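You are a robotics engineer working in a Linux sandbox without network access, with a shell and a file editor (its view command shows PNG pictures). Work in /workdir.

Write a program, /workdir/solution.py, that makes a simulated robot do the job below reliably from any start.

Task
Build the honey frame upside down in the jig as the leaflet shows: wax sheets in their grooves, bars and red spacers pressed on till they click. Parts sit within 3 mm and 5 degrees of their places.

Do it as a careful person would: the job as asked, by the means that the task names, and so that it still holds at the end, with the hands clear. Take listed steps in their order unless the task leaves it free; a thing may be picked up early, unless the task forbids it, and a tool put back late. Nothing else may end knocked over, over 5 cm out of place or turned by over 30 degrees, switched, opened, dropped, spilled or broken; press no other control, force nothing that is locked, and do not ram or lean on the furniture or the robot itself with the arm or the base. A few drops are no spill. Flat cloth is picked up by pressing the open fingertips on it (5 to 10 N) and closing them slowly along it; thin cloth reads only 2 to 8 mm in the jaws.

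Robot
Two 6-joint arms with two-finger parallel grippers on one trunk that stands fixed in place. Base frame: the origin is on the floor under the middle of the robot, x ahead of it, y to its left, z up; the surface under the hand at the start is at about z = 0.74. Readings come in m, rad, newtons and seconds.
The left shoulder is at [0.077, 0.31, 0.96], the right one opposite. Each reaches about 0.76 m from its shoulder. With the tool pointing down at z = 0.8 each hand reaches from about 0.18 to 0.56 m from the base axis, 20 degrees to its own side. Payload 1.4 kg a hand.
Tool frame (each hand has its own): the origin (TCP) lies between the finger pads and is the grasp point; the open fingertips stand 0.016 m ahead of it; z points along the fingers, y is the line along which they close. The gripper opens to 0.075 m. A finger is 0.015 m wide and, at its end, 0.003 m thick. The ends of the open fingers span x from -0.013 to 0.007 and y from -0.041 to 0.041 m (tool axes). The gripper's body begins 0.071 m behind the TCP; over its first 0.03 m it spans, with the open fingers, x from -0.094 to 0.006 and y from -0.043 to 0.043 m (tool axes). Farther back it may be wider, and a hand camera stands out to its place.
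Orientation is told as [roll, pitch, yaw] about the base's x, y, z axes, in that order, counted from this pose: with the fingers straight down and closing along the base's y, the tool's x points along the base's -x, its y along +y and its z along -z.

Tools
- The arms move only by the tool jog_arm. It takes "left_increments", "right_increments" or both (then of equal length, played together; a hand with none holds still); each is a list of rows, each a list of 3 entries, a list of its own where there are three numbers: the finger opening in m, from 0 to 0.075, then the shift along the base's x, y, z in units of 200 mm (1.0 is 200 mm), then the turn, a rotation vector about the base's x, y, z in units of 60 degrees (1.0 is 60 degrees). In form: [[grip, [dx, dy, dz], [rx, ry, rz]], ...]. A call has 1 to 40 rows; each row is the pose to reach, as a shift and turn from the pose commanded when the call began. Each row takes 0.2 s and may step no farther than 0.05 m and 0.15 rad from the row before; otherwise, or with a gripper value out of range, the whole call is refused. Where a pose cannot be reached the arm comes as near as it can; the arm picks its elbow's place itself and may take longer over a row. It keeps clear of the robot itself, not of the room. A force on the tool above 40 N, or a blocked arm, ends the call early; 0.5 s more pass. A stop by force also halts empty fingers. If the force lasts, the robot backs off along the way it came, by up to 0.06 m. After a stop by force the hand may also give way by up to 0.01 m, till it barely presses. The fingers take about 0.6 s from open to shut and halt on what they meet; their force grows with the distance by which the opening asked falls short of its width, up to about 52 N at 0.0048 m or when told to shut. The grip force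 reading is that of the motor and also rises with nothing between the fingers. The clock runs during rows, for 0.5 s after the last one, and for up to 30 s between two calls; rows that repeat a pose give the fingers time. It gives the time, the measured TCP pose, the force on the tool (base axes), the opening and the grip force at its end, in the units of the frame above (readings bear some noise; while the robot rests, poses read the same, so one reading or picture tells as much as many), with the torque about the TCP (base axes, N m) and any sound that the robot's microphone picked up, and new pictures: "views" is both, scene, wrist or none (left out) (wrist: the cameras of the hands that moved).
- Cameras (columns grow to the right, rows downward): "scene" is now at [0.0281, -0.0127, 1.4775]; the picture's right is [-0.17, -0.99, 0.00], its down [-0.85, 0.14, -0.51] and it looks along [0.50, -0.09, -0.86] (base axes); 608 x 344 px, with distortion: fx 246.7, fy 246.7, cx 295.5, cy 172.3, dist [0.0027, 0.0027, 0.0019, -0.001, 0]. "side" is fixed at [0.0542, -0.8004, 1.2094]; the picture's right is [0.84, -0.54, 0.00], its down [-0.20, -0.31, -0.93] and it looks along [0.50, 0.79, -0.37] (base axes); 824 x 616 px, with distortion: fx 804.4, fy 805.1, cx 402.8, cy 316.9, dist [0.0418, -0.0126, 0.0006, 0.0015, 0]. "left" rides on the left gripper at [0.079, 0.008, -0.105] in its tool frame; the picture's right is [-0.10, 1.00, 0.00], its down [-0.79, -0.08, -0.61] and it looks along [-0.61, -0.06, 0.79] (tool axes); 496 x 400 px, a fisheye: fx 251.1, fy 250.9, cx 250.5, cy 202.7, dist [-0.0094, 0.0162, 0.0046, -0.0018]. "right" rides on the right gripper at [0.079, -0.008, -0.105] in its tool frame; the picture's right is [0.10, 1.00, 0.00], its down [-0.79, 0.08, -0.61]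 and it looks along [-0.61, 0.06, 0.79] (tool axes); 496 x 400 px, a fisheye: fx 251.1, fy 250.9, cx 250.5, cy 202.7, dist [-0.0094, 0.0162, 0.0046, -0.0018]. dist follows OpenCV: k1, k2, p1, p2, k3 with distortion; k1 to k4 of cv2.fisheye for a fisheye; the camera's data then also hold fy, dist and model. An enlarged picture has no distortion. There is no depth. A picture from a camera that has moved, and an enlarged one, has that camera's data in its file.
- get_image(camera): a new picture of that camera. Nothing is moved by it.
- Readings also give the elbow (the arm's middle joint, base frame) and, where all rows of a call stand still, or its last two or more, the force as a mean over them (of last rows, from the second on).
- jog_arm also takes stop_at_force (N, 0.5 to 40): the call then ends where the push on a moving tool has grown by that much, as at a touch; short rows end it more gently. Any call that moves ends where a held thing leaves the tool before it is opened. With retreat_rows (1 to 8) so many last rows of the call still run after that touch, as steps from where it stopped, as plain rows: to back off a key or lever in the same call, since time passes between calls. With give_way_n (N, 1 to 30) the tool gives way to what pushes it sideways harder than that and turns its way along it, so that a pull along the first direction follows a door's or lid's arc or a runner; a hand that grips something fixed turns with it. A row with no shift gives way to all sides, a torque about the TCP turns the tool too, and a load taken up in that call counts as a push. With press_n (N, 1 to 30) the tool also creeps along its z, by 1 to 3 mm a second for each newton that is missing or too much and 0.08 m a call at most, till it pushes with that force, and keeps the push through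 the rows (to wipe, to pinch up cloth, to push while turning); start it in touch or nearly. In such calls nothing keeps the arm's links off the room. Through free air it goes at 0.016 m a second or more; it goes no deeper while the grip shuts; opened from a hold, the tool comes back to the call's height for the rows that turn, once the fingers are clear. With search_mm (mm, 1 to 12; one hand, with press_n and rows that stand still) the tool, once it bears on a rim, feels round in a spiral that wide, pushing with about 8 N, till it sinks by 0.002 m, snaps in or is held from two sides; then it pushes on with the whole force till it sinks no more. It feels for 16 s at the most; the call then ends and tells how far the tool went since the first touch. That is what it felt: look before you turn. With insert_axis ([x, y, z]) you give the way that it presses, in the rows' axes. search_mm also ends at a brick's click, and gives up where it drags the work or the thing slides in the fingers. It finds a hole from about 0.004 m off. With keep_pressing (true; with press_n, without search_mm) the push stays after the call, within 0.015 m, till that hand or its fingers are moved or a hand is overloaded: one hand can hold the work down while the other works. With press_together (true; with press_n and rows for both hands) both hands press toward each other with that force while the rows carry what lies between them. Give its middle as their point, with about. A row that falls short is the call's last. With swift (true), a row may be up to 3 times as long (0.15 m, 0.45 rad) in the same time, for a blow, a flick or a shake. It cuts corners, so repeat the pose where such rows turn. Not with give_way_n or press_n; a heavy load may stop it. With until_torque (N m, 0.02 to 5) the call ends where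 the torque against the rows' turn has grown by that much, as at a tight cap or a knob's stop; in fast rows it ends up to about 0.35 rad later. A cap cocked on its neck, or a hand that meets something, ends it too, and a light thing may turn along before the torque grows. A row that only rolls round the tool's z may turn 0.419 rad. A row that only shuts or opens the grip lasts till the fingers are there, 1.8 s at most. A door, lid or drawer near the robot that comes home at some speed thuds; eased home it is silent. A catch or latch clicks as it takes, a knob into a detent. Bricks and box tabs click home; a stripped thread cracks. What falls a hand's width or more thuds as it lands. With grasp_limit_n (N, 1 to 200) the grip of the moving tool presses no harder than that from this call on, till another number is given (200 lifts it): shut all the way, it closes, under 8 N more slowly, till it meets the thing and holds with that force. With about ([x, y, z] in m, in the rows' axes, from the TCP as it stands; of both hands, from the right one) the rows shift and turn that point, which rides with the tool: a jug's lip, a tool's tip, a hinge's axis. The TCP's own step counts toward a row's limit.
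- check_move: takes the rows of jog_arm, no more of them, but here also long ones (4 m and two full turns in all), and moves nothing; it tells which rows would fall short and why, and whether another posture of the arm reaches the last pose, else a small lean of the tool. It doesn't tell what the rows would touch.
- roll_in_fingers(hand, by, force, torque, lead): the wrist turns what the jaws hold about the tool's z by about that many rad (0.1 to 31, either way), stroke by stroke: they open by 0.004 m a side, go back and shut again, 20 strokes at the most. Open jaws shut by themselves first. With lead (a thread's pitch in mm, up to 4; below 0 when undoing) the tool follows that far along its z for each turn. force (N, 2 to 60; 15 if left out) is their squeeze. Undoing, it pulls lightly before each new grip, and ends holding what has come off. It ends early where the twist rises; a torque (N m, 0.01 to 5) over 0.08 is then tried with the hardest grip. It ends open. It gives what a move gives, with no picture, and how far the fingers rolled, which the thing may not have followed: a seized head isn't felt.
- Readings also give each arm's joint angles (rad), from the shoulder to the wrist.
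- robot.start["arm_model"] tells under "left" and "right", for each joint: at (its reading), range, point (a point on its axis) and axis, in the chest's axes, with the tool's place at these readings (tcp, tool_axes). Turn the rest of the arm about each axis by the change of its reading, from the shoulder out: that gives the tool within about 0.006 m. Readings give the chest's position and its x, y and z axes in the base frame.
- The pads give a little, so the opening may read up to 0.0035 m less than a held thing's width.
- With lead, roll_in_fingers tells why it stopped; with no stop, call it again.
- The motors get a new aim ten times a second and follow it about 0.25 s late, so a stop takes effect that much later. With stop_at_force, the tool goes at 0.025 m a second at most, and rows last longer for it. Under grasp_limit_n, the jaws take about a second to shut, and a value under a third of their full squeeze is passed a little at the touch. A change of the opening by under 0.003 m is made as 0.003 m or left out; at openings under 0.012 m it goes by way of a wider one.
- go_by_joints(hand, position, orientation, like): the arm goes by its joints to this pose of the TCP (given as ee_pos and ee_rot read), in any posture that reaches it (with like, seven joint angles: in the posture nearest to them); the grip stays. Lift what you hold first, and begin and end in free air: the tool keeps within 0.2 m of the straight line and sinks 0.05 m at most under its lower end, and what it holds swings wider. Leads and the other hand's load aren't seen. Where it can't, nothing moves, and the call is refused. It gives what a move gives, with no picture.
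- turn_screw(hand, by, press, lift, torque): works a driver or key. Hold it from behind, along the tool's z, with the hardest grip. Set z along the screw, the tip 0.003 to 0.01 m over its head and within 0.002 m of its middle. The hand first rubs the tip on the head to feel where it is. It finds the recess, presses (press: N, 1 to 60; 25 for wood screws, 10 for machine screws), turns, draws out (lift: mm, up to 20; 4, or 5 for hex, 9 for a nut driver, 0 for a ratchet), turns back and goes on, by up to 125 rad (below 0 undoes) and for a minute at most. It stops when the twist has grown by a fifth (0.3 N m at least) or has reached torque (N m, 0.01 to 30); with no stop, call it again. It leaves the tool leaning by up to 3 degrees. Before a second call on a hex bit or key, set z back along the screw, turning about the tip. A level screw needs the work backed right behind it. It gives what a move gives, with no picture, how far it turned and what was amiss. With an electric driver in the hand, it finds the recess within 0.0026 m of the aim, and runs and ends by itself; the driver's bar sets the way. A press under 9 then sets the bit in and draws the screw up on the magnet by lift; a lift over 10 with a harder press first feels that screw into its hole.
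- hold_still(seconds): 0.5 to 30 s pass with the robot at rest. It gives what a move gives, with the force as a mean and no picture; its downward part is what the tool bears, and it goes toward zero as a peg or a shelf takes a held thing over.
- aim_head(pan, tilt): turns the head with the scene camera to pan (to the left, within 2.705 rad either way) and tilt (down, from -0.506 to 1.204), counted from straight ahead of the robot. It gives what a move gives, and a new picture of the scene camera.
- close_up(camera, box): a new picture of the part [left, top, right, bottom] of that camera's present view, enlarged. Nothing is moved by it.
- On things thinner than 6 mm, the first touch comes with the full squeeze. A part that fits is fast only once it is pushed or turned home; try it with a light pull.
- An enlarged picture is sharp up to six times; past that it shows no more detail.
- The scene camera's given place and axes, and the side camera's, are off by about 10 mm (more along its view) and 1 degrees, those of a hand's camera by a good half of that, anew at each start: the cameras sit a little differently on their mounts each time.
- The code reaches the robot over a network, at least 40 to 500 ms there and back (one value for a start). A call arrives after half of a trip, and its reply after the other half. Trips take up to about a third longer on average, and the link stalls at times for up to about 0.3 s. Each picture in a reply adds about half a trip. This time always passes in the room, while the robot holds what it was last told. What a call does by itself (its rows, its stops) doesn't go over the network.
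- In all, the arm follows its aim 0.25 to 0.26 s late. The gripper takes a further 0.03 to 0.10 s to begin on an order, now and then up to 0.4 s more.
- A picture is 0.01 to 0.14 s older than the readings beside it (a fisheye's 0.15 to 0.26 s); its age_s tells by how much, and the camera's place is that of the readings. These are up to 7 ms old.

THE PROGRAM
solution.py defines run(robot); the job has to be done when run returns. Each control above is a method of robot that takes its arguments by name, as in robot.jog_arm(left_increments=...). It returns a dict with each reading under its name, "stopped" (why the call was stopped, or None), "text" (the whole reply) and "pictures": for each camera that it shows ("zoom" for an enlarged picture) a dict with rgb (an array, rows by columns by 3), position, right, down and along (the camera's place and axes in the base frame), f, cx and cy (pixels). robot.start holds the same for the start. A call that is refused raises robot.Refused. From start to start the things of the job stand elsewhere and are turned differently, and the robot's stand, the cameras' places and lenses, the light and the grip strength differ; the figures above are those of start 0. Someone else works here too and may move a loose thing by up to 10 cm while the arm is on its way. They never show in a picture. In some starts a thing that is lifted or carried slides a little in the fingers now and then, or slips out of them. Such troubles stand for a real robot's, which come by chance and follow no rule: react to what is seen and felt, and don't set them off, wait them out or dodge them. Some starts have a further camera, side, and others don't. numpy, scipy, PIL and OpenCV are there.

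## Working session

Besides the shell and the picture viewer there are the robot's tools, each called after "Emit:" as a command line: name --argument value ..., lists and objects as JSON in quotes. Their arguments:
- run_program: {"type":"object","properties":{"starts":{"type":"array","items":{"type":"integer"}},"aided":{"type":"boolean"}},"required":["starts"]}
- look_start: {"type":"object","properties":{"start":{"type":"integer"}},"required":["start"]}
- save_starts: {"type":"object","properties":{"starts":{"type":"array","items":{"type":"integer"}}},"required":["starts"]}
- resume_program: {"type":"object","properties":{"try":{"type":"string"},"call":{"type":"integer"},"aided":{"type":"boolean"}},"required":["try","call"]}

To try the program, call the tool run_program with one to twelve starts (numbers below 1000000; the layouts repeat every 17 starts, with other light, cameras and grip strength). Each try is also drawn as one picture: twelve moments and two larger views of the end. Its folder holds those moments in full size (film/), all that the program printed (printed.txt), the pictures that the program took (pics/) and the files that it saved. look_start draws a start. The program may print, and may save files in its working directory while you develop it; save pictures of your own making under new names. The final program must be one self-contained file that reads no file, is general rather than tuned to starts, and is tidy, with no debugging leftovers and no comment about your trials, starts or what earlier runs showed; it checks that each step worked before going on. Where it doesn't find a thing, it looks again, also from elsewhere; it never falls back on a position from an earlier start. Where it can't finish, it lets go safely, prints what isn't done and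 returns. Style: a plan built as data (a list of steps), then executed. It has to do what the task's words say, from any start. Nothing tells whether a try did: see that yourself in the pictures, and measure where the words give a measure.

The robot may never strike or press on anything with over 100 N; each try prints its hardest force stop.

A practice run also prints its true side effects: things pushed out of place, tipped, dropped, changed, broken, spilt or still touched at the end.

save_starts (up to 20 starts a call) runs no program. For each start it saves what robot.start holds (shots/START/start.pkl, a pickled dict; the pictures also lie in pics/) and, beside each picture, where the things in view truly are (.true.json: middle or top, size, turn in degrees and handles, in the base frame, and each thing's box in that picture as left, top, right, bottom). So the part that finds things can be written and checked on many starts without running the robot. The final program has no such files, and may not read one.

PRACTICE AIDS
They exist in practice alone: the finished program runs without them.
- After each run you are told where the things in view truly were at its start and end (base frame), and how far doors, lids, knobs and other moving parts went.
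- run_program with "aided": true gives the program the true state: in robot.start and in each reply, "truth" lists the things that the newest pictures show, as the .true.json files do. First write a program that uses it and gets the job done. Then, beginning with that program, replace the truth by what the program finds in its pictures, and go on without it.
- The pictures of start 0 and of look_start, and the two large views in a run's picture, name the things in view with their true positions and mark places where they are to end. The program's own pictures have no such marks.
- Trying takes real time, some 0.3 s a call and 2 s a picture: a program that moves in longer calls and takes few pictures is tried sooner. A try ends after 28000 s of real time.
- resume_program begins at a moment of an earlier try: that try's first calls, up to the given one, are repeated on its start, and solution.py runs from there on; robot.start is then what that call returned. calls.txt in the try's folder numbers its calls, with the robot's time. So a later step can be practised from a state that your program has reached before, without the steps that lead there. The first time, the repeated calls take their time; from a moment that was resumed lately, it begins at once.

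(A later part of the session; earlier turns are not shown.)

```bash
cd /workdir; ls; wc -l src/*; cat src/h_cell.py
```

```text
dev
log.txt
pics
runs
shots
solution.py
src
start0
tools
    70 src/a_head.py
   213 src/b_shapes.py
   303 src/c_vision.py
    67 src/d_kin.py
    82 src/e_room.py
   281 src/f_arm.py
    65 src/g_find.py
   399 src/h_cell.py
   291 src/i_hold.py
   263 src/j_work.py
   216 src/k_plan.py
  2250 total


# ---------------------------------------------------------------- the workplace as the robot knows it

TRUNK = Body("trunk", [box((-200, 160), (-420, 420), (0, 190), "unknown"),
                       box((-50, 50), (-60, 60), (0, 900), "unknown")], pose(Z * TABLE_Z), compact=False)
WALL = [box((-400, 600), (625, 700), (0, 900), "unknown")]
UNSEEN = Body("unseen", [box((220, 900), (-700, 700), (0, 160), "unknown")], pose(Z * TABLE_Z))
ROOMY = 0.028    # the room that a hand needs around it where it sets out or arrives by a long move


def aimed(spot, azimuths, tilts, rolls, distance):
    """Tool poses that point at spot from that distance, leaning from straight down (all angles in degrees)."""
    turns = Rotation.from_euler("ZYZ", [(a, -t, r - a) for a in azimuths for t in tilts for r in rolls], degrees=True)
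    poses = np.tile(pose(spot), (len(turns), 1, 1))
    poses[:, :3, :3] = turns.as_matrix() @ DOWN
    return poses @ pose(-Z * distance)


def propped(room, part, T, half, eye):
    """Poses that look like T from the eye but lie on top of what is in the way, level or with one end down.

    half leads from the part's middle to one of its ends.
    """
    middle, poses = apply(T, part.centre), []
    ends = np.array([middle - half, middle + half])
    for shares in ((1, 1), (1, 0), (0, 1))[:1 if part.kind is RED else 3]:
        for rise in np.arange(0, 0.07, 0.002):
            a, b = ends + (eye - ends) / (eye - ends)[:, 2:] * rise * np.c_[list(shares)]
            U = screw(np.r_[(a + b) / 2 - middle, np.cross(unit(half), unit(b - a))], middle) @ T
            if room.clearance(part.balls(U), floor=-np.inf) > -1.5 * MM:
                poses.append(U)
                break
        if poses and poses[0][2, 3] < T[2, 3] + MM:
            break
    return poses


@dataclass
class Guess:
    """One way to explain a set of pictures; the likelier counts as the greater."""
    odds: float
    strays: dict      # by how many mm cameras and parts were allowed to be off
    freedoms: dict
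    ratings: dict     # how well each camera and part fits
    found: list
    poses: dict

    def __gt__(self, other):
        return self.odds > other.odds


class Cell:
    """Knows where things are, looks at them, and moves the arms between them."""

    def __init__(self, robot):
        self.robot = robot
        self.head = Head(robot)
        self.arms = [Arm(robot, "left", 1), Arm(robot, "right", -1)]
        self.bench, self.table, self.backdrop, self.parts = None, None, [UNSEEN], []

    def other(self, arm):
        return self.arms[arm is self.arms[0]]

    def bodies(self):
        hands = [body for arm in self.arms for body in (*arm.fingers.values(), arm.palm, *arm.links)]
        return [self.bench] * (self.bench is not None) + [part for part in self.parts if not part.lost] + hands

    def room(self, arm, without=(), alone=False):
        """All that the arm has to keep clear of; if alone, an empty other arm is taken to give way."""
        other, parts = self.other(arm), [part for part in self.parts if part is not arm.held and part not in without]
        balls = None if alone and not other.held else other.bulk(other.q) + (0, 0, 0, 0.008 if other.held else 0.02)
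        return Room([TRUNK] + [self.bench] * (self.bench is not None) + self.backdrop + parts, balls)

    def holder(self, part):
        return next((arm for arm in self.arms if arm.held is part), None)

    # ------------------------------------------------------------ moving

    def passable(self, arm, room, a, b, ends, margin):
        """Whether the way from posture a to b keeps clear; near the route's ends it may be as tight as they are."""
        length, done = np.abs(b - a) @ vec(0.55, 0.55, 0.45, 0.3, 0.25, 0.22) + 1e-9, 0.0
        while done < length:
            q = a + (b - a) * done / length
            p = arm.tool(q)[:3, 3]
            need = min([margin] + [least - 3 * MM + 6 * margin * np.linalg.norm(p - end) for end, least in ends])
            free = arm.clearance(room, q, laden=True, enough=0.1)
            if free < need:
                return False
            done += max(1.3 * (free - need), 0.5 * need, 0.008)
        return True

    def route(self, arm, goal, margin):
        """Postures by way of which the arm gets to the goal clear of everything."""
        room = self.room(arm)
        nodes = [arm.q, goal]
        ends = [(arm.tool(q)[:3, 3], arm.clearance(room, q, laden=True)) for q in nodes]
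        for q in nodes[:2]:
            T = arm.tool(q)
            nodes += [arm.joints(shifted(T, way * far)) for far in (0.04, 0.08, 0.14, 0.2)
                      for way in (Z, -T[:3, 2], unit(Z - X), *unit(Z + DICE.normal(size=(2, 3))))]
        for shares in DICE.dirichlet((1, 1, 0.4), 60):
            scatter = DICE.normal(size=6) * 0.25 - DICE.random() * vec(0, 0.7, 0.3, 0, 0, 0)
            nodes.append(shares @ [arm.q, goal, self.rest(arm)] + scatter)
        nodes = np.array(nodes[:2] + [q for q in nodes[2:] if min(slack(q), arm.slack(arm.tool(q))) > 0.03
                                      and arm.clearance(room, q, laden=True) > min(margin, *(e[1] for e in ends))])
        costs, proven = cdist(nodes, nodes, w=(3, 3, 2, 1, 1, 0.5)) + 0.15, set()
        for _ in range(250):
            before = dijkstra(costs, indices=1, return_predecessors=True)[1]
            way = [0]
            while before[way[-1]] >= 0:
                way.append(before[way[-1]])
            if way[-1] != 1:
                break
            for i, j in zip(way, way[1:]):
                if (i, j) not in proven and not self.passable(arm, room, nodes[i], nodes[j], ends, margin):
                    costs[i, j] = costs[j, i] = 0
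                    break
                proven.add((i, j))
            else:
                return nodes[way[1:]]
        return None

    def stand_off(self, arm, T):
        """The straight shift that takes the hand, and what it holds, from pose T to where there is most room."""
        room = self.room(arm)
        first = arm.clearance(room, arm.joints(T), laden=True, enough=ROOMY)
        ways = [Z, unit(Z - T[:3, 2]), -T[:3, 2], *unit(Z + both_ways(0.7 * X, 0.7 * Y, 3 * X, 3 * Y))]
        best = first, np.zeros(3)
        for way in ways[:1] if arm.held and room.clearance(arm.held.balls(T @ arm.grip)) < 1.5 * MM else ways:
            toll = 0.0
            for far in np.arange(0.01, 0.17, 0.01):
                if ROOMY - toll < best[0] or arm.slack(shifted(T, way * far)) < 0.02:
                    break
                free = arm.clearance(room, arm.joints(shifted(T, way * far)), laden=True, enough=ROOMY)
                if first > 0 and free < 0.75 * first - MM:
                    break
                toll += MM + 0.1 * np.clip(0.012 - free, 0, 0.008)
                best = max(best, (free - toll, way * far), key=lambda option: option[0])
        return best[1]

    def assume(self, arm, *postures):
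        """Takes the arm to the first of the postures to which there is a roomy way; tells whether it got there."""
        shift = self.stand_off(arm, arm.T)
        if shift.any():
            arm.withdraw(shift)
        for margin, goal in itertools.product((0.035, 0.025, 0.025, 0.015), postures):
            way = self.route(arm, goal, margin)
            if way is not None:
                arm.travel(way)
                return True
        return False

    def go_near(self, arm, T):
        """Takes the tool to pose T or, where that is close to things, to a straight way off from it."""
        self.make_way(arm)
        if arm.slack(T) < 0 or not self.assume(arm, arm.joints(shifted(T, self.stand_off(arm, T)))):
            raise Trouble(f"there is no clear way for the {arm.name} arm")

    @staticmethod
    def rest(arm):
        R = turn(Z * 0.32 * arm.side) @ turn(Y * -0.25) @ DOWN
        return joints_for(arm.side, pose((0.27, 0.37 * arm.side, 1.01), R))

    def parked(self, arm):
        return np.abs(arm.q - self.rest(arm)).max() < 0.1

    def park(self, arm):
        if not arm.held and not self.parked(arm) and self.assume(arm, self.rest(arm)):
            arm.aim_here()

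    def make_way(self, arm):
        self.park(self.other(arm))

    # ------------------------------------------------------------ looking

    def look(self, shots, doubts):
        """Fits the cameras and the doubted parts to the shots (camera, view); gives how well each part was found.

        Whatever fits badly may be farther off than was thought, but only if all the pictures together bear that out.
        """
        shots = [(camera, view) for camera, view in shots if view]
        for camera, view in shots:
            view.T = camera.eye()
        before = {thing: thing.T for thing in self.bodies() + [view for _, view in shots]}
        best = self.guess(shots, doubts, before, {})
        for thing, mm in itertools.product([*self.arms, *doubts], (3, 8)):
            if best.ratings.get(thing, 1) < 0.55:
                best = max(best, self.guess(shots, doubts, before, {**best.strays, thing: mm}))
        for arm in self.arms:
            if best.ratings.get(arm.held, 1) < 0.45:
                as_taken = {**before, arm.held: arm.T @ arm.first_grip}
                best = max(best, self.guess(shots, doubts, as_taken, {**best.strays, arm.held: 3}))
        found = {part: best.ratings[part] for part in doubts if part in best.found}
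        for thing, T in (best.poses if len(found) == len(doubts) else before).items():
            thing.T = T
        if len(found) < len(doubts):
            return self.look(shots, {part: doubts[part] for part in found}) if found else {}
        for camera in (self.head, *self.arms):
            if camera in best.freedoms:
                camera.learn(best.freedoms[camera])
        return found

    def guess(self, shots, doubts, before, strays):
        """One fit of all the cameras and doubted parts, in which some of them may have strayed by some mm."""
        for thing, T in before.items():
            thing.T = T
        views, bodies, freedoms, ratings, adrift = [view for _, view in shots], self.bodies(), {}, {}, []
        known = [self.bench] + [part for part in self.parts if not (part in doubts or part.lost or self.holder(part))]
        for camera in dict.fromkeys([camera for camera, _ in shots] + [arm for arm in self.arms if arm.held]):
            own = [view for taker, view in shots if taker is camera]
            freedoms[camera] = freedom = camera.freedom(own, strays.get(camera, 0.3))
            if sum(len(group.uv) for group in edge_groups(own, known, bodies, 7.0)) > 25:
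                ratings[camera] = matched(fit(own, known, bodies, [freedom]))
            if own and ratings.get(camera, 0) < 0.35:
                freedom.undo()
                adrift.append(freedom)
        for part, basis in doubts.items():
            pivot = apply(self.holder(part).T, Z * PAD) if self.holder(part) else part.middle()
            astray = self.doubt_about(part, strays.get(part, 0)) * (part in strays)
            freedoms[part] = Freedom([part], pivot, basis, astray)
            fit(views, [part], bodies, [freedoms[part]] + adrift)
        marks = [body for body in known if body is self.bench or body.seated]
        groups = fit(views, marks + list(doubts), bodies, list(freedoms.values()), wide=False)
        ratings.update({part: agreement(groups, part) for part in doubts})
        surprise = sum(f.used @ f.used for f in freedoms.values()) / 2 + sum(2 + mm / 2 for mm in strays.values())
        found = [part for part in doubts
                 if matched([g for g in groups if g.body is part]) > (0.2 if self.holder(part) else 0.3)]
        poses = {thing: thing.T for thing in before}
        return Guess(evidence(groups) - surprise, strays, freedoms, ratings, found, poses)

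    def doubt_about(self, part, mm):
        """How a part may be off, give or take some mm: it stays flat against the pads, the table or its rack."""
        if self.holder(part):
            return turned(self.holder(part).T, doubt((mm, 0.1 * mm, mm), (0.15 * mm, mm, 0.15 * mm)))
        if part.seated:
            return doubt(0.4 * mm, 0.4 * mm)
        flat = part.level() and part.height() < 0.015
        girths = np.linalg.norm(part.size * (1 - np.eye(3)), axis=1)
        return part.loose(mm) if flat else turned(part.T, doubt(mm, np.minimum(0.16 / girths, 2) * mm))

    def watch(self, part, cameras, basis):
        """Looks at a part, at a long one also at each end, and fits its pose; rates the fit, 0 if it is not there."""
        shots = []
        for camera, spot in itertools.product(cameras, apply(part.T, part.spots)):
            if not any(taker is camera and view and view.shows(spot) for taker, view in shots):
                shots.append((camera, camera.close_up(spot, 0.1 if part.long else max(0.085, 1.3 * part.radius))))
        return self.look(shots, {part: basis}).get(part, 0)

    def sees(self, eye, points, ignoring=()):
        """The share of the points that nothing hides from eye."""
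        offsets = np.atleast_2d(points) - eye
        far = cast(eye, unit(offsets), [body for body in self.bodies() if body not in ignoring])[0]
        return np.mean(far > np.linalg.norm(offsets, axis=1) - 6 * MM)

    def vantages(self, arm, points, distance, facing, afresh, stroke):
        """A few postures in which the arm's camera sees the points well; it looks along facing if it can.

        They leave room for the other arm's stroke, a list of its postures.
        """
        poses = np.vstack([aimed(np.mean(points, 0), range(-120, 121, 20), (25, 45, 60, 75), range(-120, 121, 30), far)
                           for far in (distance, distance + 0.06)])
        qs = arm.joints(poses)
        sights, moves = unit(np.mean(points, 0) - (poses @ arm.lens)[:, :3, 3]), np.linalg.norm(qs - arm.q, axis=1)
        costs = 0.05 * moves + np.arange(len(qs)) // (len(qs) // 2) * 0.15 + 0.5 * afresh * (moves < 0.5)
        costs += DICE.random(len(qs)) * 0.1 + (0 if facing is None else 1 - np.abs(sights @ facing))
        room, own, options = self.room(arm), [*arm.carried(), *arm.links], []
        room.balls = np.vstack([room.balls] + [self.other(arm).bulk(q) + (0, 0, 0, 0.008) for q in stroke])
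        for k in sorted(np.flatnonzero(arm.slack(poses) > 0.08), key=lambda k: costs[k])[:500]:
            if sum(cost < costs[k] for cost, _ in options) >= 4:
                break
            if arm.clearance(room, qs[k]) > 0.03:
                options.append((costs[k] + 1.5 * (1 - self.sees((poses[k] @ arm.lens)[:3, 3], points, own)), k))
        return [qs[k] for _, k in sorted(options)[:4]]

    def bring_eye(self, arm, points, distance, facing=None, afresh=False, stroke=()):
        """Takes a hand to where its camera sees the points well (afresh: to a new place); tells if it got there."""
        return self.assume(arm, *self.vantages(arm, points, distance, facing, afresh, stroke))

    # ------------------------------------------------------------ getting to know the place

    def find_lens(self, arm):
        """Works out how the hand's camera sits from how it sees the fingers."""
        shots = []
        for opening in (WIDE_OPEN, 0.02):
            arm.set_opening(opening)
            hand = [Body(body.name, body.pieces, body.T) for body in arm.carried()]
            shots.append((arm.enlarged((110, 120, 390, 400)), hand))
        freedom = Freedom([view for view, _ in shots], arm.eye()[:3, 3], turned(arm.T, doubt((6, 4, 7), 0.5)))
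        for reach, widths in ((70, (4, 3)), (10, (2.5, 1.5)), (7, (1.2, 0.9, 0.8))):
            groups = [group for view, hand in shots for group in edge_groups([view], hand[:2], hand)]
            for group in groups:
                group.measure(reach)
            if reach > 10:
                search(groups, [freedom], reach)
            settle(groups, [freedom], widths)
        arm.lens = inverse(arm.T) @ freedom.motion @ arm.eye()

    def table_view(self):
        """The head's picture of the whole work area."""
        self.head.whole.T = self.head.eye()
        uv = self.head.whole.project([(x, y, TABLE_Z) for x in (0.26, 0.85) for y in both_ways(0.5)])[0]
        return self.head.enlarged(np.clip(np.r_[uv.min(0) - 8, uv.max(0) + 8], 0, np.tile(self.head.whole.size, 2)))

    def find_bench(self, view):
        """Finds the jig, if the view shows it; the racks stand beside it with their parts."""
        overhead = Overhead(view, TABLE_Z + 0.015, self.bodies())
        for x, y, yaw in overhead.patches("jig", 0.07, 0.464, np.arange(-45, 45, 3) * DEG, 3):
            bench = Body("bench", BENCH, pose((x, y, TABLE_Z), turn(Z * yaw)), compact=False)
            parts = [Part(kind, bench.T @ T) for kind, T in RACKED]
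            view.T = self.head.eye()
            stand = Freedom([bench, *parts], bench.T[:3, 3], doubt((8, 8, 0), (0, 0, 2)))
            camera = self.head.freedom([view])
            groups = fit([view], [bench, *parts], [bench, *parts] + self.bodies(), [stand, camera])
            if agreement(groups, bench) > 0.25:
                self.head.learn(camera)
                self.bench, self.parts = bench, parts
                return True
        return False

    def sightings(self, part, view):
        """Lists of poses in which the part would explain a patch of its colour; a fallen bar may lean on something."""
        rolls = (0, -30, 30) if part.long and part.tried else (0,)
        attitudes = [(roll, turn(Y * roll * DEG) @ R) for roll in rolls for R in part.kind.attitudes()]
        (width, length, height), eye = np.abs(attitudes[0][1]) @ part.size, view.T[:3, 3]
        overhead = Overhead(view, TABLE_Z + height / 2, [body for body in self.bodies() if body is not self.bench])
        room = Room([self.bench] + [other for other in self.parts if not other.lost])
        yaws = np.arange(-90, 90, 2 if part.long else 6) * DEG
        for x, y, yaw in overhead.patches(part.pieces[0].material, width + 0.2 * height, length, yaws, 4):
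            spot, poses = vec(x, y, TABLE_Z + height / 2), []
            for roll, R in attitudes:
                size, R = np.abs(R) @ part.size, turn(Z * yaw) @ R
                middle = spot + (eye - spot) * (size[2] - height) / 2 / (eye - spot)[2]
                resting = propped(room, part, pose(middle - R @ part.centre, R), turn(Z * yaw) @ Y * size[1] / 2, eye)
                poses += [T for T in resting if not roll or room.clearance(part.balls(T), floor=-np.inf) < 0.01]
            if x < 0.8 and poses:
                yield poses

    def find(self, part, camera, view, likely=(), least=0.5):
        """Looks for a part at the likely poses and at whatever is new in the view; tells whether it is found."""
        lost, part.lost, options = part.lost, True, []
        bodies = self.bodies()
        barred = part.mirages + [other.T for other in self.parts if other.kind is part.kind and not other.lost]
        for poses in itertools.chain([[T] for T in likely], self.sightings(part, view)):
            near = camera.close_up(apply(poses[0], part.centre), 0.6 * part.radius + 0.03)
            for trial in [Part(part.kind, T) for T in poses if near]:
                freedom = Freedom([trial], trial.middle(), self.doubt_about(trial, 5))
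                groups = fit([near], [trial], bodies + [trial], [freedom])
                if agreement(groups, trial) > least and not any(trial.near(T, 12) for T in barred):
                    odds = evidence(groups) + 4 * (trial.T[2, 2] > 0.9) + 2 * trial.level()
                    options.append((odds, agreement(groups, trial), trial.T))
            if any(rating > 0.65 for _, rating, _ in options):
                break
        if options:
            part.T = part.nearest_twin(max(options, key=lambda option: option[0])[2])
        part.lost = lost and not options
        return bool(options)

    def outlooks(self, spot):
        """Views of the table with their cameras: the head's, then the hands' from all round, from near the spot on."""
        yield self.head, self.table_view()
        targets = [apply(self.bench.T, (x, y, 0)) for x in (-0.1, 0.14) for y in both_ways(0.12, 0.35)]
        for target in sorted(targets, key=lambda target: np.linalg.norm(target - spot)):
            arm = self.arms[int(target[1] < 0)]
            self.make_way(arm)
            if self.bring_eye(arm, [target], 0.2):
                view = arm.enlarged((40, 10, 460, 350))
                self.look([(arm, view)], {})
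                yield arm, view

    def survey(self):
        """Finds the jig and the parts, and learns how the cameras and the arms are off."""
        for arm in self.arms:
            arm.aim_here()
        for arm in self.arms:
            self.go_near(arm, pose((0.29, 0.39 * arm.side, 0.98), turn(Z * 0.3 * arm.side) @ turn(Y * 0.15) @ DOWN))
            self.find_lens(arm)
            self.park(arm)
        for pan, tilt in ((0, 0.92), (0.2, 0.8), (-0.2, 1.0)):
            self.head.aim(pan, tilt)
            view = self.table_view()
            if self.find_bench(view):
                break
        else:
            raise Trouble("the jig is not to be seen")
        for kind in (TOP, BOTTOM, RED, RED):
            part = Part(kind, shifted(self.bench.T, -Z))
            part.lost = True
            self.parts.append(part)
            self.find(part, self.head, view)
        self.table = Overhead(view, TABLE_Z, self.bodies())
        self.backdrop = self.table.backdrop() + [Body("wall", WALL, self.bench.T)]
        bars = [part for part in self.parts if part.long and not part.lost]
        for arm in self.arms:
            for y, facing in ((0.05, None), (0.2, unit(vec(1, arm.side, -1)))):
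                spot = apply(self.bench.T, (0.04, y * arm.side, 0.02))
                if self.bring_eye(arm, [spot], 0.2, facing):
                    self.look([(arm, arm.close_up(spot, 0.2))], {bar: bar.loose(2) for bar in bars})
            self.park(arm)
```

```bash
cd /workdir; cat dev/rec.py; cat dev/hooks.py; cat dev/lib.py; cat /tmp/ed.py; ls runs | tail -30; ls runs/040_start151 | head -100
```

```text
exec(open('/workdir/dev/lib.py').read())
KN={k.name:k for k in (TOP,SIDE,WAX,BOTTOM,RED)}
class _Fake: start=pickle.load(open('/workdir/shots/0/start.pkl','rb'))
class _Bare:
    def bare(s,p): return True
def vload(vd):
    v=View.__new__(View); v.__dict__.update(vd)
    if 'rgb' in vd: v.rgb=cv2.imdecode(v.rgb,1); v.smooth=cv2.GaussianBlur(v.rgb.astype(np.float32),(0,0),0.8)
    return v
def load(f):
    """cell, shots, doubts, raw"""
    d=pickle.load(open(f,'rb')); c=Builder(_Fake); c.bench=Body('bench',BENCH,d['bench'],False); c.table=_Bare()
    c.backdrop=[Body("backdrop",[box((0,100),(0,30),(-50,290),"unknown")],T) for T in d['backdrop']]+[Body('wall',WALL,c.bench.T)]
    for n,T,seated in d['parts']: p=Part(KN[n],T); p.seated=seated; c.parts.append(p)
    cams={x.name:x for x in [c.head]+c.arms}
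    for n,cd in d['cams'].items():
        cams[n].__dict__.update(cd); cams[n].whole=vload(cd['whole']); cams[n].held=None if cd['held'] is None else c.parts[cd['held']]
    for a in c.arms: a.arrange()
    for a in c.arms: a.first_grip=a.grip if a.first_grip is None else a.first_grip
    return c,[(cams[n],vload(vd)) for n,vd in d.get('shots',())],{c.parts[i]:b for i,b in d.get('doubts',())},d
# development-only instrumentation, exec'd after lib.py inside a try
import os,builtins,traceback
LOG=open('log.txt','w',buffering=1); COUNT=[0]; CLOCK=[0]; LAST=[None]; TRUTH=[None]; SAVE=[True]; GROUPS=[[]]
def note(*a): builtins.print(f'{CLOCK[0]:6.1f}',*a,file=LOG)
CELL_=[None]
def print(*a):
    if a[0]=='setback:' and CELL_[0].bench: pickle.dump(dump(CELL_[0]),open(f'setback{CLOCK[0]:.0f}.pkl','wb'))
    note('PRINT',*a)
    if a[0]!='done:': builtins.print(f'{CLOCK[0]:.0f}',*[str(x)[:110] for x in a])
SC=np.array([1e3]*3+[180/np.pi]*3)
def A(v,p=1): return np.array2string(np.asarray(v),precision=p,suppress_small=True,max_line_width=200).replace('  ',' ').replace('  ',' ').replace('[ ','[')
def snap(groups,views=None):
    views=views or list(dict.fromkeys(g.view for g in groups))
    if views:
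        COUNT[0]+=1; ims=[draw(v,groups,1,1.15) for v in views]
        W=np.zeros((max(i.shape[0] for i in ims),sum(i.shape[1] for i in ims),3),np.uint8); x=0
        for i in ims: W[:i.shape[0],x:x+i.shape[1]]=i; x+=i.shape[1]
        cv2.imwrite(f'v{COUNT[0]:03d}.jpg',W[...,::-1],[1,85])
    return f'v{COUNT[0]:03d}'
def wrap(cls,name,after=None,before=None):
    glob_=isinstance(cls,dict); f=cls[name] if glob_ else getattr(cls,name)
    def g(*a,**k):
        b=before(*a,**k) if before else None
        r=f(*a,**k)
        if after: after(r,b,*a,**k)
        return r
    if glob_: cls[name]=g
    else: setattr(cls,name,g)
def inb(cell,T): return A(gap(np.eye(4),inverse(cell.bench.T)@T)*SC)
def share(groups):
    n=sum(g.matches(1.2).max(1).sum() for g in groups); w=sum(g.worth.sum() for g in groups); return f'{n/max(w,1):.2f}/{w:.0f}'
RATED=[]
def fit_a(g,b,views,targets,*a,**k):
    FITS[0]+=1; LASTFIT[0]=(g,views,targets); c=CELL_[0]; t=targets[0]
    if len(targets)==1 and isinstance(t,Part) and t not in c.parts and agreement(g,t)>0.3: RATED.append(f"{agreement(g,t):.2f}/{evidence(g):.0f}@{(apply(inverse(c.bench.T),t.middle())*1e3).round().astype(int).tolist()}u{t.T[2,2]:.0f}".replace(' ',''))
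LASTFIT=[None]; GUESSES=[]
FITS=[0]; wrap(globals(),'fit',fit_a)
def guess_a(r,b,c,*a):
    g,views,targets=LASTFIT[0]
    GUESSES.append((r.odds,g,{t:agreement(g,t) for t in targets if isinstance(t,Part)},{v:share([x for x in g if x.view is v and not (isinstance(x.body,Part) and not x.body.seated)]) for v in views},{t:share([x for x in g if x.body is t]) for t in targets},r.strays))
wrap(Cell,'guess',guess_a)
def vdump(v): return {k_:(cv2.imencode('.png',v_)[1] if k_=='rgb' else v_) for k_,v_ in v.__dict__.items() if k_!='smooth'}
def dump(c):
    cams={}
    for cam in [c.head]+c.arms:
        d={k:v for k,v in cam.__dict__.items() if k not in('robot','reply','whole','fingers','palm','links','held')}
        d['whole']={k:v for k,v in cam.whole.__dict__.items() if k not in('smooth','rgb')}; h=getattr(cam,'held',None); d['held']=c.parts.index(h) if h in c.parts else None; cams[cam.name]=d
    return dict(cams=cams,parts=[(p.kind.name,p.T,p.seated) for p in c.parts],lost=[p.lost for p in c.parts],bench=c.bench.T,backdrop=[b.T for b in c.backdrop if b.name=='backdrop'],truth=TRUTH[0],clock=CLOCK[0])
def look_b(c,shots,doubts,**k):
    FITS[0]=0; GUESSES.clear()
    return ([cam.eye() for cam,v in shots],{p:p.T.copy() for p in doubts},time.process_time(),SAVE[0] and pickle.dumps(dict(dump(c),shots=[(cam.name,vdump(v)) for cam,v in shots if v],doubts=[(c.parts.index(p),b) for p,b in doubts.items() if p in c.parts])))
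def look_a(found,b,c,shots,doubts,**k):
    t=time.process_time()-b[2]
    if not GUESSES: return
    GROUPS[:]=max(GUESSES,key=lambda g:g[0])[1:]; groups=GROUPS[0]
    n=snap(groups,[v for cam,v in shots if v])
    s=' '.join(f"{cam.name[0]}:{GROUPS[2].get(v)} d{np.linalg.norm(gap(e,cam.eye())[:3])*1e3:.1f}" for (cam,v),e in zip(shots,b[0]) if v)
    note(n,s,*[f"| {p.name} {'' if p in found else 'NOT '}{GROUPS[1].get(p,0):.2f} {GROUPS[3].get(p)} {inb(c,p.T)} mv{np.linalg.norm(gap(T,p.T)[:3])*1e3:.1f}" for p,T in b[1].items()],f'f{FITS[0]} t{t:.1f}',*[f'stray {k.name} {v}' for k,v in GROUPS[4].items()])
    if SAVE[0]: open(f'{n}.pkl','wb').write(b[3])
wrap(Cell,'look',look_a,look_b)
wrap(Cell,'find_lens',lambda g,b,c,arm: note('lens',arm.name,A(gap(b,arm.lens)*SC)),lambda c,arm:arm.lens.copy())
wrap(Cell,'find_bench',lambda ok,b,c,v: note(snap(LASTFIT[0][0]),'bench',ok and f'{agreement(LASTFIT[0][0],c.bench):.2f}',ok and A(gap(np.eye(4),c.bench.T)*SC)))
wrap(Cell,'find',lambda ok,b,c,p,cam,view,*a,**k: note('find',p.name,cam.name,snap([],[view]) if b[2] else '',ok and inb(c,p.T),ok and truth(c,p),'|',*RATED,f't{time.process_time()-b[1]:.0f}'),lambda c,*a:(RATED.clear(),time.process_time(),c.table is not None))
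def route_a(w,b,c,arm,goal,*a,**k):
    t=time.process_time()-b
    if w is None or t>2.5: note('route',arm.name,None if w is None else len(w),*a,f't{t:.1f}')
wrap(Cell,'stand_off',lambda s,b,c,arm,T: s.any() and note('  off',arm.name[0],'start' if T is arm.T else 'goal',A(s*1e3,0),*[f'{arm.clearance(c.room(arm),arm.joints(U),laden=True)*1e3:.0f}' for U in (T,shifted(T,s))]))
wrap(Arm,'aim_here',lambda r,b,a: note('aim_here',a.name[0],A((a.q-a.aim)*1e3,0)))
wrap(Cell,'route',route_a,lambda *a,**k:time.process_time())
def read_a(r,b,arm,reply):
    CLOCK[0]=reply['clock']; LAST[0]=reply
    for line in reply['text'].split('\n'):
        if not line.startswith(('left_','right_','clock','chest','head pan','left joints','right joints','truth','picture','stops so far')) and line.strip(): note('   >>',line[:260])
wrap(Arm,'read',read_a)
def g6(a,b): return A(gap(a,b)*SC)
def st(arm): return f"w{arm.width*1e3:.1f} F{A(arm.reply.get(arm.name+'_mean force',arm.reply[arm.name+'_wrist_force']))}"
wrap(Arm,'steady',lambda r,b,a,T,*k,**kw: note('  steady',a.name[0],g6(T,a.T),f'miss{a.miss(T)*1e3:.1f}',st(a),'sag',A(a.sag*1e3,0),f'{CLOCK[0]-b:.0f}s'),lambda *a,**k:CLOCK[0])
wrap(Arm,'slide',lambda r,b,a,T,*k,**kw: (a.held and 'point' in kw) or note('  slide',a.name[0],g6(T,a.T),f'miss{a.miss(T)*1e3:.1f}',st(a),*([f'push {-k[2][2]:.0f}'] if len(k)>2 else [])))
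wrap(Arm,'travel',lambda r,b,a,qs,*k,**kw: note('  travel',a.name[0],len(qs),A(qs[-1],2),A((a.q-qs[-1])*1e3,0),st(a)))
wrap(Arm,'set_opening',lambda r,b,a,o,**kw: note('  jaws',a.name[0],f'{o*1e3:.0f}',st(a),LAST[0][a.name+'_grip_force']))
KINDS={'frame spacer':RED,'grooved top bar':TOP,'side bar':SIDE,'thin bottom bar':BOTTOM,'wax foundation sheet':WAX}
def truth(cell,part):
    """true pose of the thing nearest to part, in the bench frame (aided runs)"""
    th=[t for t in (TRUTH[0] or []) if KINDS.get(t['name']) is part.kind]
    if not th: return ''
    y0=round((cell.bench.T[1,3]+0.03)/0.05)*0.05-0.03; c=apply(inverse(cell.bench.T),part.middle())
    t=min(th,key=lambda t:np.linalg.norm(np.array(t['centre'])-(0.465,y0,.74)-c))
    return f"TRUE {A((np.array(t['centre'])-(0.465,y0,.74))*1e3)} yaw {t['yaw']} tilt {t['tilt']} est {A(c*1e3)}"
class Tap:
    def __init__(s,r): s._r=r; s.start=r.start; s.Refused=r.Refused; s.n=0
    def __getattr__(s,n):
        f=getattr(s._r,n)
        def g(**k):
            r=f(**k); s.n+=1
            if r.get('truth'): TRUTH[0]=r['truth']['things'] if isinstance(r['truth'],dict) else r['truth']
            return r
        return g
def desc(h,p):
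    if not h: return 'NONE'
    T=p.T@h.tool; return f"{h.arm.name[0]}{h.cost:.2f}@{(apply(h.tool,Z*.01)*1e3).round().astype(int).tolist()} w{h.width*1e3:.0f} t{np.degrees(np.arccos(-T[2,2])):.0f} k{np.degrees(np.arcsin(abs(T[2,1]))):.0f}".replace(', ',',')
def lag(a):
    g=gap(chain(a.side,a.q)[0],chain(a.side,a.aim)[0]); return f'{np.linalg.norm(g[:3]):.3f} {np.linalg.norm(g[3:]):.2f}'
wrap(Hands,'bring',lambda r,b,c,arm,T,*a,**k: note('    part',inb(c,arm.held.T),A(k['force']) if 'force' in k else '',st(arm),*(['lag',lag(arm)] if np.linalg.norm(k.get('force',0))>5 else [])))
wrap(globals(),'hold_to_drag',lambda r,b,c,p: note('### drag',p.name,desc(r[0],p),A(r[1]*1e3),truth(c,p)))
for _n in ('grasp','lift','put','press','let_go','hand_over','drag'):
    wrap(Hands,_n,(lambda n:lambda r,b,c,*a,**k: note('==',n,'done',f'clicks {c.clicks()}' if n=='press' else f'purchase {a[0].purchase()*1e3:.1f}' if n in('lift','put') else '',truth(c,b) if b else ''))(_n),lambda c,x,*a,**k: x if isinstance(x,Part) else x.held)
wrap(globals(),'next_leg',lambda r,b,c,p,src,seat: note('#####',p.name,'SEAT' if r[0] is seat else 'via',r[0] and inb(c,r[0].T),desc(r[1],p),f't{time.process_time()-b:.1f}'),lambda *a:time.process_time())
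wrap(globals(),'hold_to_press',lambda h,b,c,p,pt,poke: note('### press',p.name,A(pt*1e3),'poke'*poke,desc(h,p)))
wrap(Cell,'__init__',lambda r,b,c,robot: CELL_.__setitem__(0,c))
_run=run
LAYOUT=[None]; SETUP=[lambda s:None]
def run(robot):
    tr=robot.start.get('truth'); tr=tr['things'] if isinstance(tr,dict) else tr
    for k in range(17 if tr else 0):
        a,b=([t['centre'] for t in th if t['name']=='grooved top bar'][0] for th in (tr,true_things(k)))
        if np.allclose(a,b,atol=0.0025): LAYOUT[0]=k
    note('layout',LAYOUT[0]); SETUP[0](LAYOUT[0])
    try: _run(Tap(robot))
    except BaseException: note(traceback.format_exc()); raise
    finally: note('END cpu',round(time.process_time()))
import sys,pickle,time,glob,json
for _f in sorted(glob.glob('/workdir/src/[a-y]_*.py')): exec(compile(open(_f).read(),_f,'exec'))
np.set_printoptions(precision=2,suppress=True,linewidth=170)
def draw(v,groups,scale=2,gain=1.2):
    im=cv2.resize(np.clip(v.rgb*gain,0,255).astype(np.uint8),None,fx=scale,fy=scale,interpolation=cv2.INTER_CUBIC)
    for g in groups:
        if g.view is not v: continue
        uv=v.project(apply(g.body.T,g.local))[0]; m=g.matches(1.2).max(1)/g.worth if hasattr(g,'quality') else np.zeros(len(uv))
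        for u,k in zip(uv,m):
            cv2.circle(im,tuple(np.rint(((u+0.5)*scale-0.5)*16).astype(int)),18,(0,60,255) if k>0.4 else (255,0,60),-1,cv2.LINE_AA,4)
    return im
def tile(ims,n,out):
    h=max(i.shape[0] for i in ims); w=max(i.shape[1] for i in ims); W=np.zeros((h*((len(ims)+n-1)//n),w*n,3),np.uint8)
    for k,i in enumerate(ims): W[(k//n)*h:(k//n)*h+i.shape[0],(k%n)*w:(k%n)*w+i.shape[1]]=i
    cv2.imwrite(out,W[...,::-1])
def read_pose(r,h): return pose(r[h+'_ee_pos'],Rotation.from_euler('xyz',r[h+'_ee_rot']).as_matrix()@DOWN)
def true_things(s):
    seen={}
    for f in glob.glob(f'/workdir/shots/{s%17}/pics/*.true.json'):
        for th in json.load(open(f))['things']: seen[(th['name'],tuple(th['centre']))]=th
    return [seen[k] for k in sorted(seen)]
def true_world(s):
    th=true_things(s); y0=min(t['centre'][1] for t in th if t['name']=='side bar')-0.285
    B=[Body('bench',BENCH,pose((.465,y0,.74)))]
    for t in th:
        sh={'frame spacer':SPACER,'grooved top bar':TOP_BAR,'side bar':SIDE_BAR,'thin bottom bar':BOTTOM_BAR,'wax foundation sheet':SHEET}.get(t['name'])
        if sh: B.append(Body(t['name'],sh,pose((*t['centre'][:2],t['foot_top_z'][0]),turn(Z*(t['yaw']+90)*DEG))))
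    return B
def sub(f,a,b,n=1):
    s=open(f).read(); assert s.count(a)>=1,(f,a); open(f,'w').write(s.replace(a,b) if n==0 else s.replace(a,b,n))
def cut(f,a,b,new):
    s=open(f).read(); i=s.index(a); j=s.index(b,i+1) if b else len(s); open(f,'w').write(s[:i]+new+s[j:])
038_start11
038_start14
038_start20
038_start3
038_start37
038_start6
038_start7
038_start8
039_start75
039_start76
039_start77
039_start78
039_start79
039_start80
039_start81
039_start82
039_start83
039_start84
040_start139
040_start140
040_start141
040_start145
040_start146
040_start147
040_start148
040_start149
040_start151
040_start152
040_start154
040_start156
calls.txt
film
film.png
log.txt
pics
printed.txt
setback1328.pkl
setback898.pkl
setback924.pkl
solution.py
v001.jpg
v002.jpg
v002.pkl
v003.jpg
v003.pkl
v004.jpg
v004.pkl
v005.jpg
v005.pkl
v006.jpg
v006.pkl
v007.jpg
v007.pkl
v008.jpg
v008.pkl
v009.jpg
v009.pkl
v010.jpg
v010.pkl
v011.jpg
v011.pkl
v012.jpg
v012.pkl
v013.jpg
v013.pkl
v014.jpg
v014.pkl
v015.jpg
v015.pkl
v016.jpg
v016.pkl
v017.jpg
v017.pkl
v018.jpg
v018.pkl
v019.jpg
v019.pkl
v020.jpg
v020.pkl
v021.jpg
v021.pkl
v022.jpg
v022.pkl
v023.jpg
v023.pkl
v024.jpg
v024.pkl
v025.jpg
v025.pkl
v026.jpg
v026.pkl
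v027.jpg
v027.pkl
v028.jpg
v028.pkl
v029.jpg
v029.pkl
v030.jpg
v030.pkl
v031.jpg
v031.pkl
v032.jpg
v032.pkl
v033.jpg
v033.pkl
v034.jpg
v034.pkl
v035.jpg
v035.pkl
v036.jpg
v036.pkl
v037.jpg
v037.pkl
v038.jpg
v038.pkl
v039.jpg
v039.pkl
v040.jpg
v040.pkl
v041.jpg
v041.pkl
v042.jpg
v042.pkl
v043.jpg
v043.pkl
v044.jpg
v044.pkl
v045.jpg
v045.pkl
v046.jpg
```

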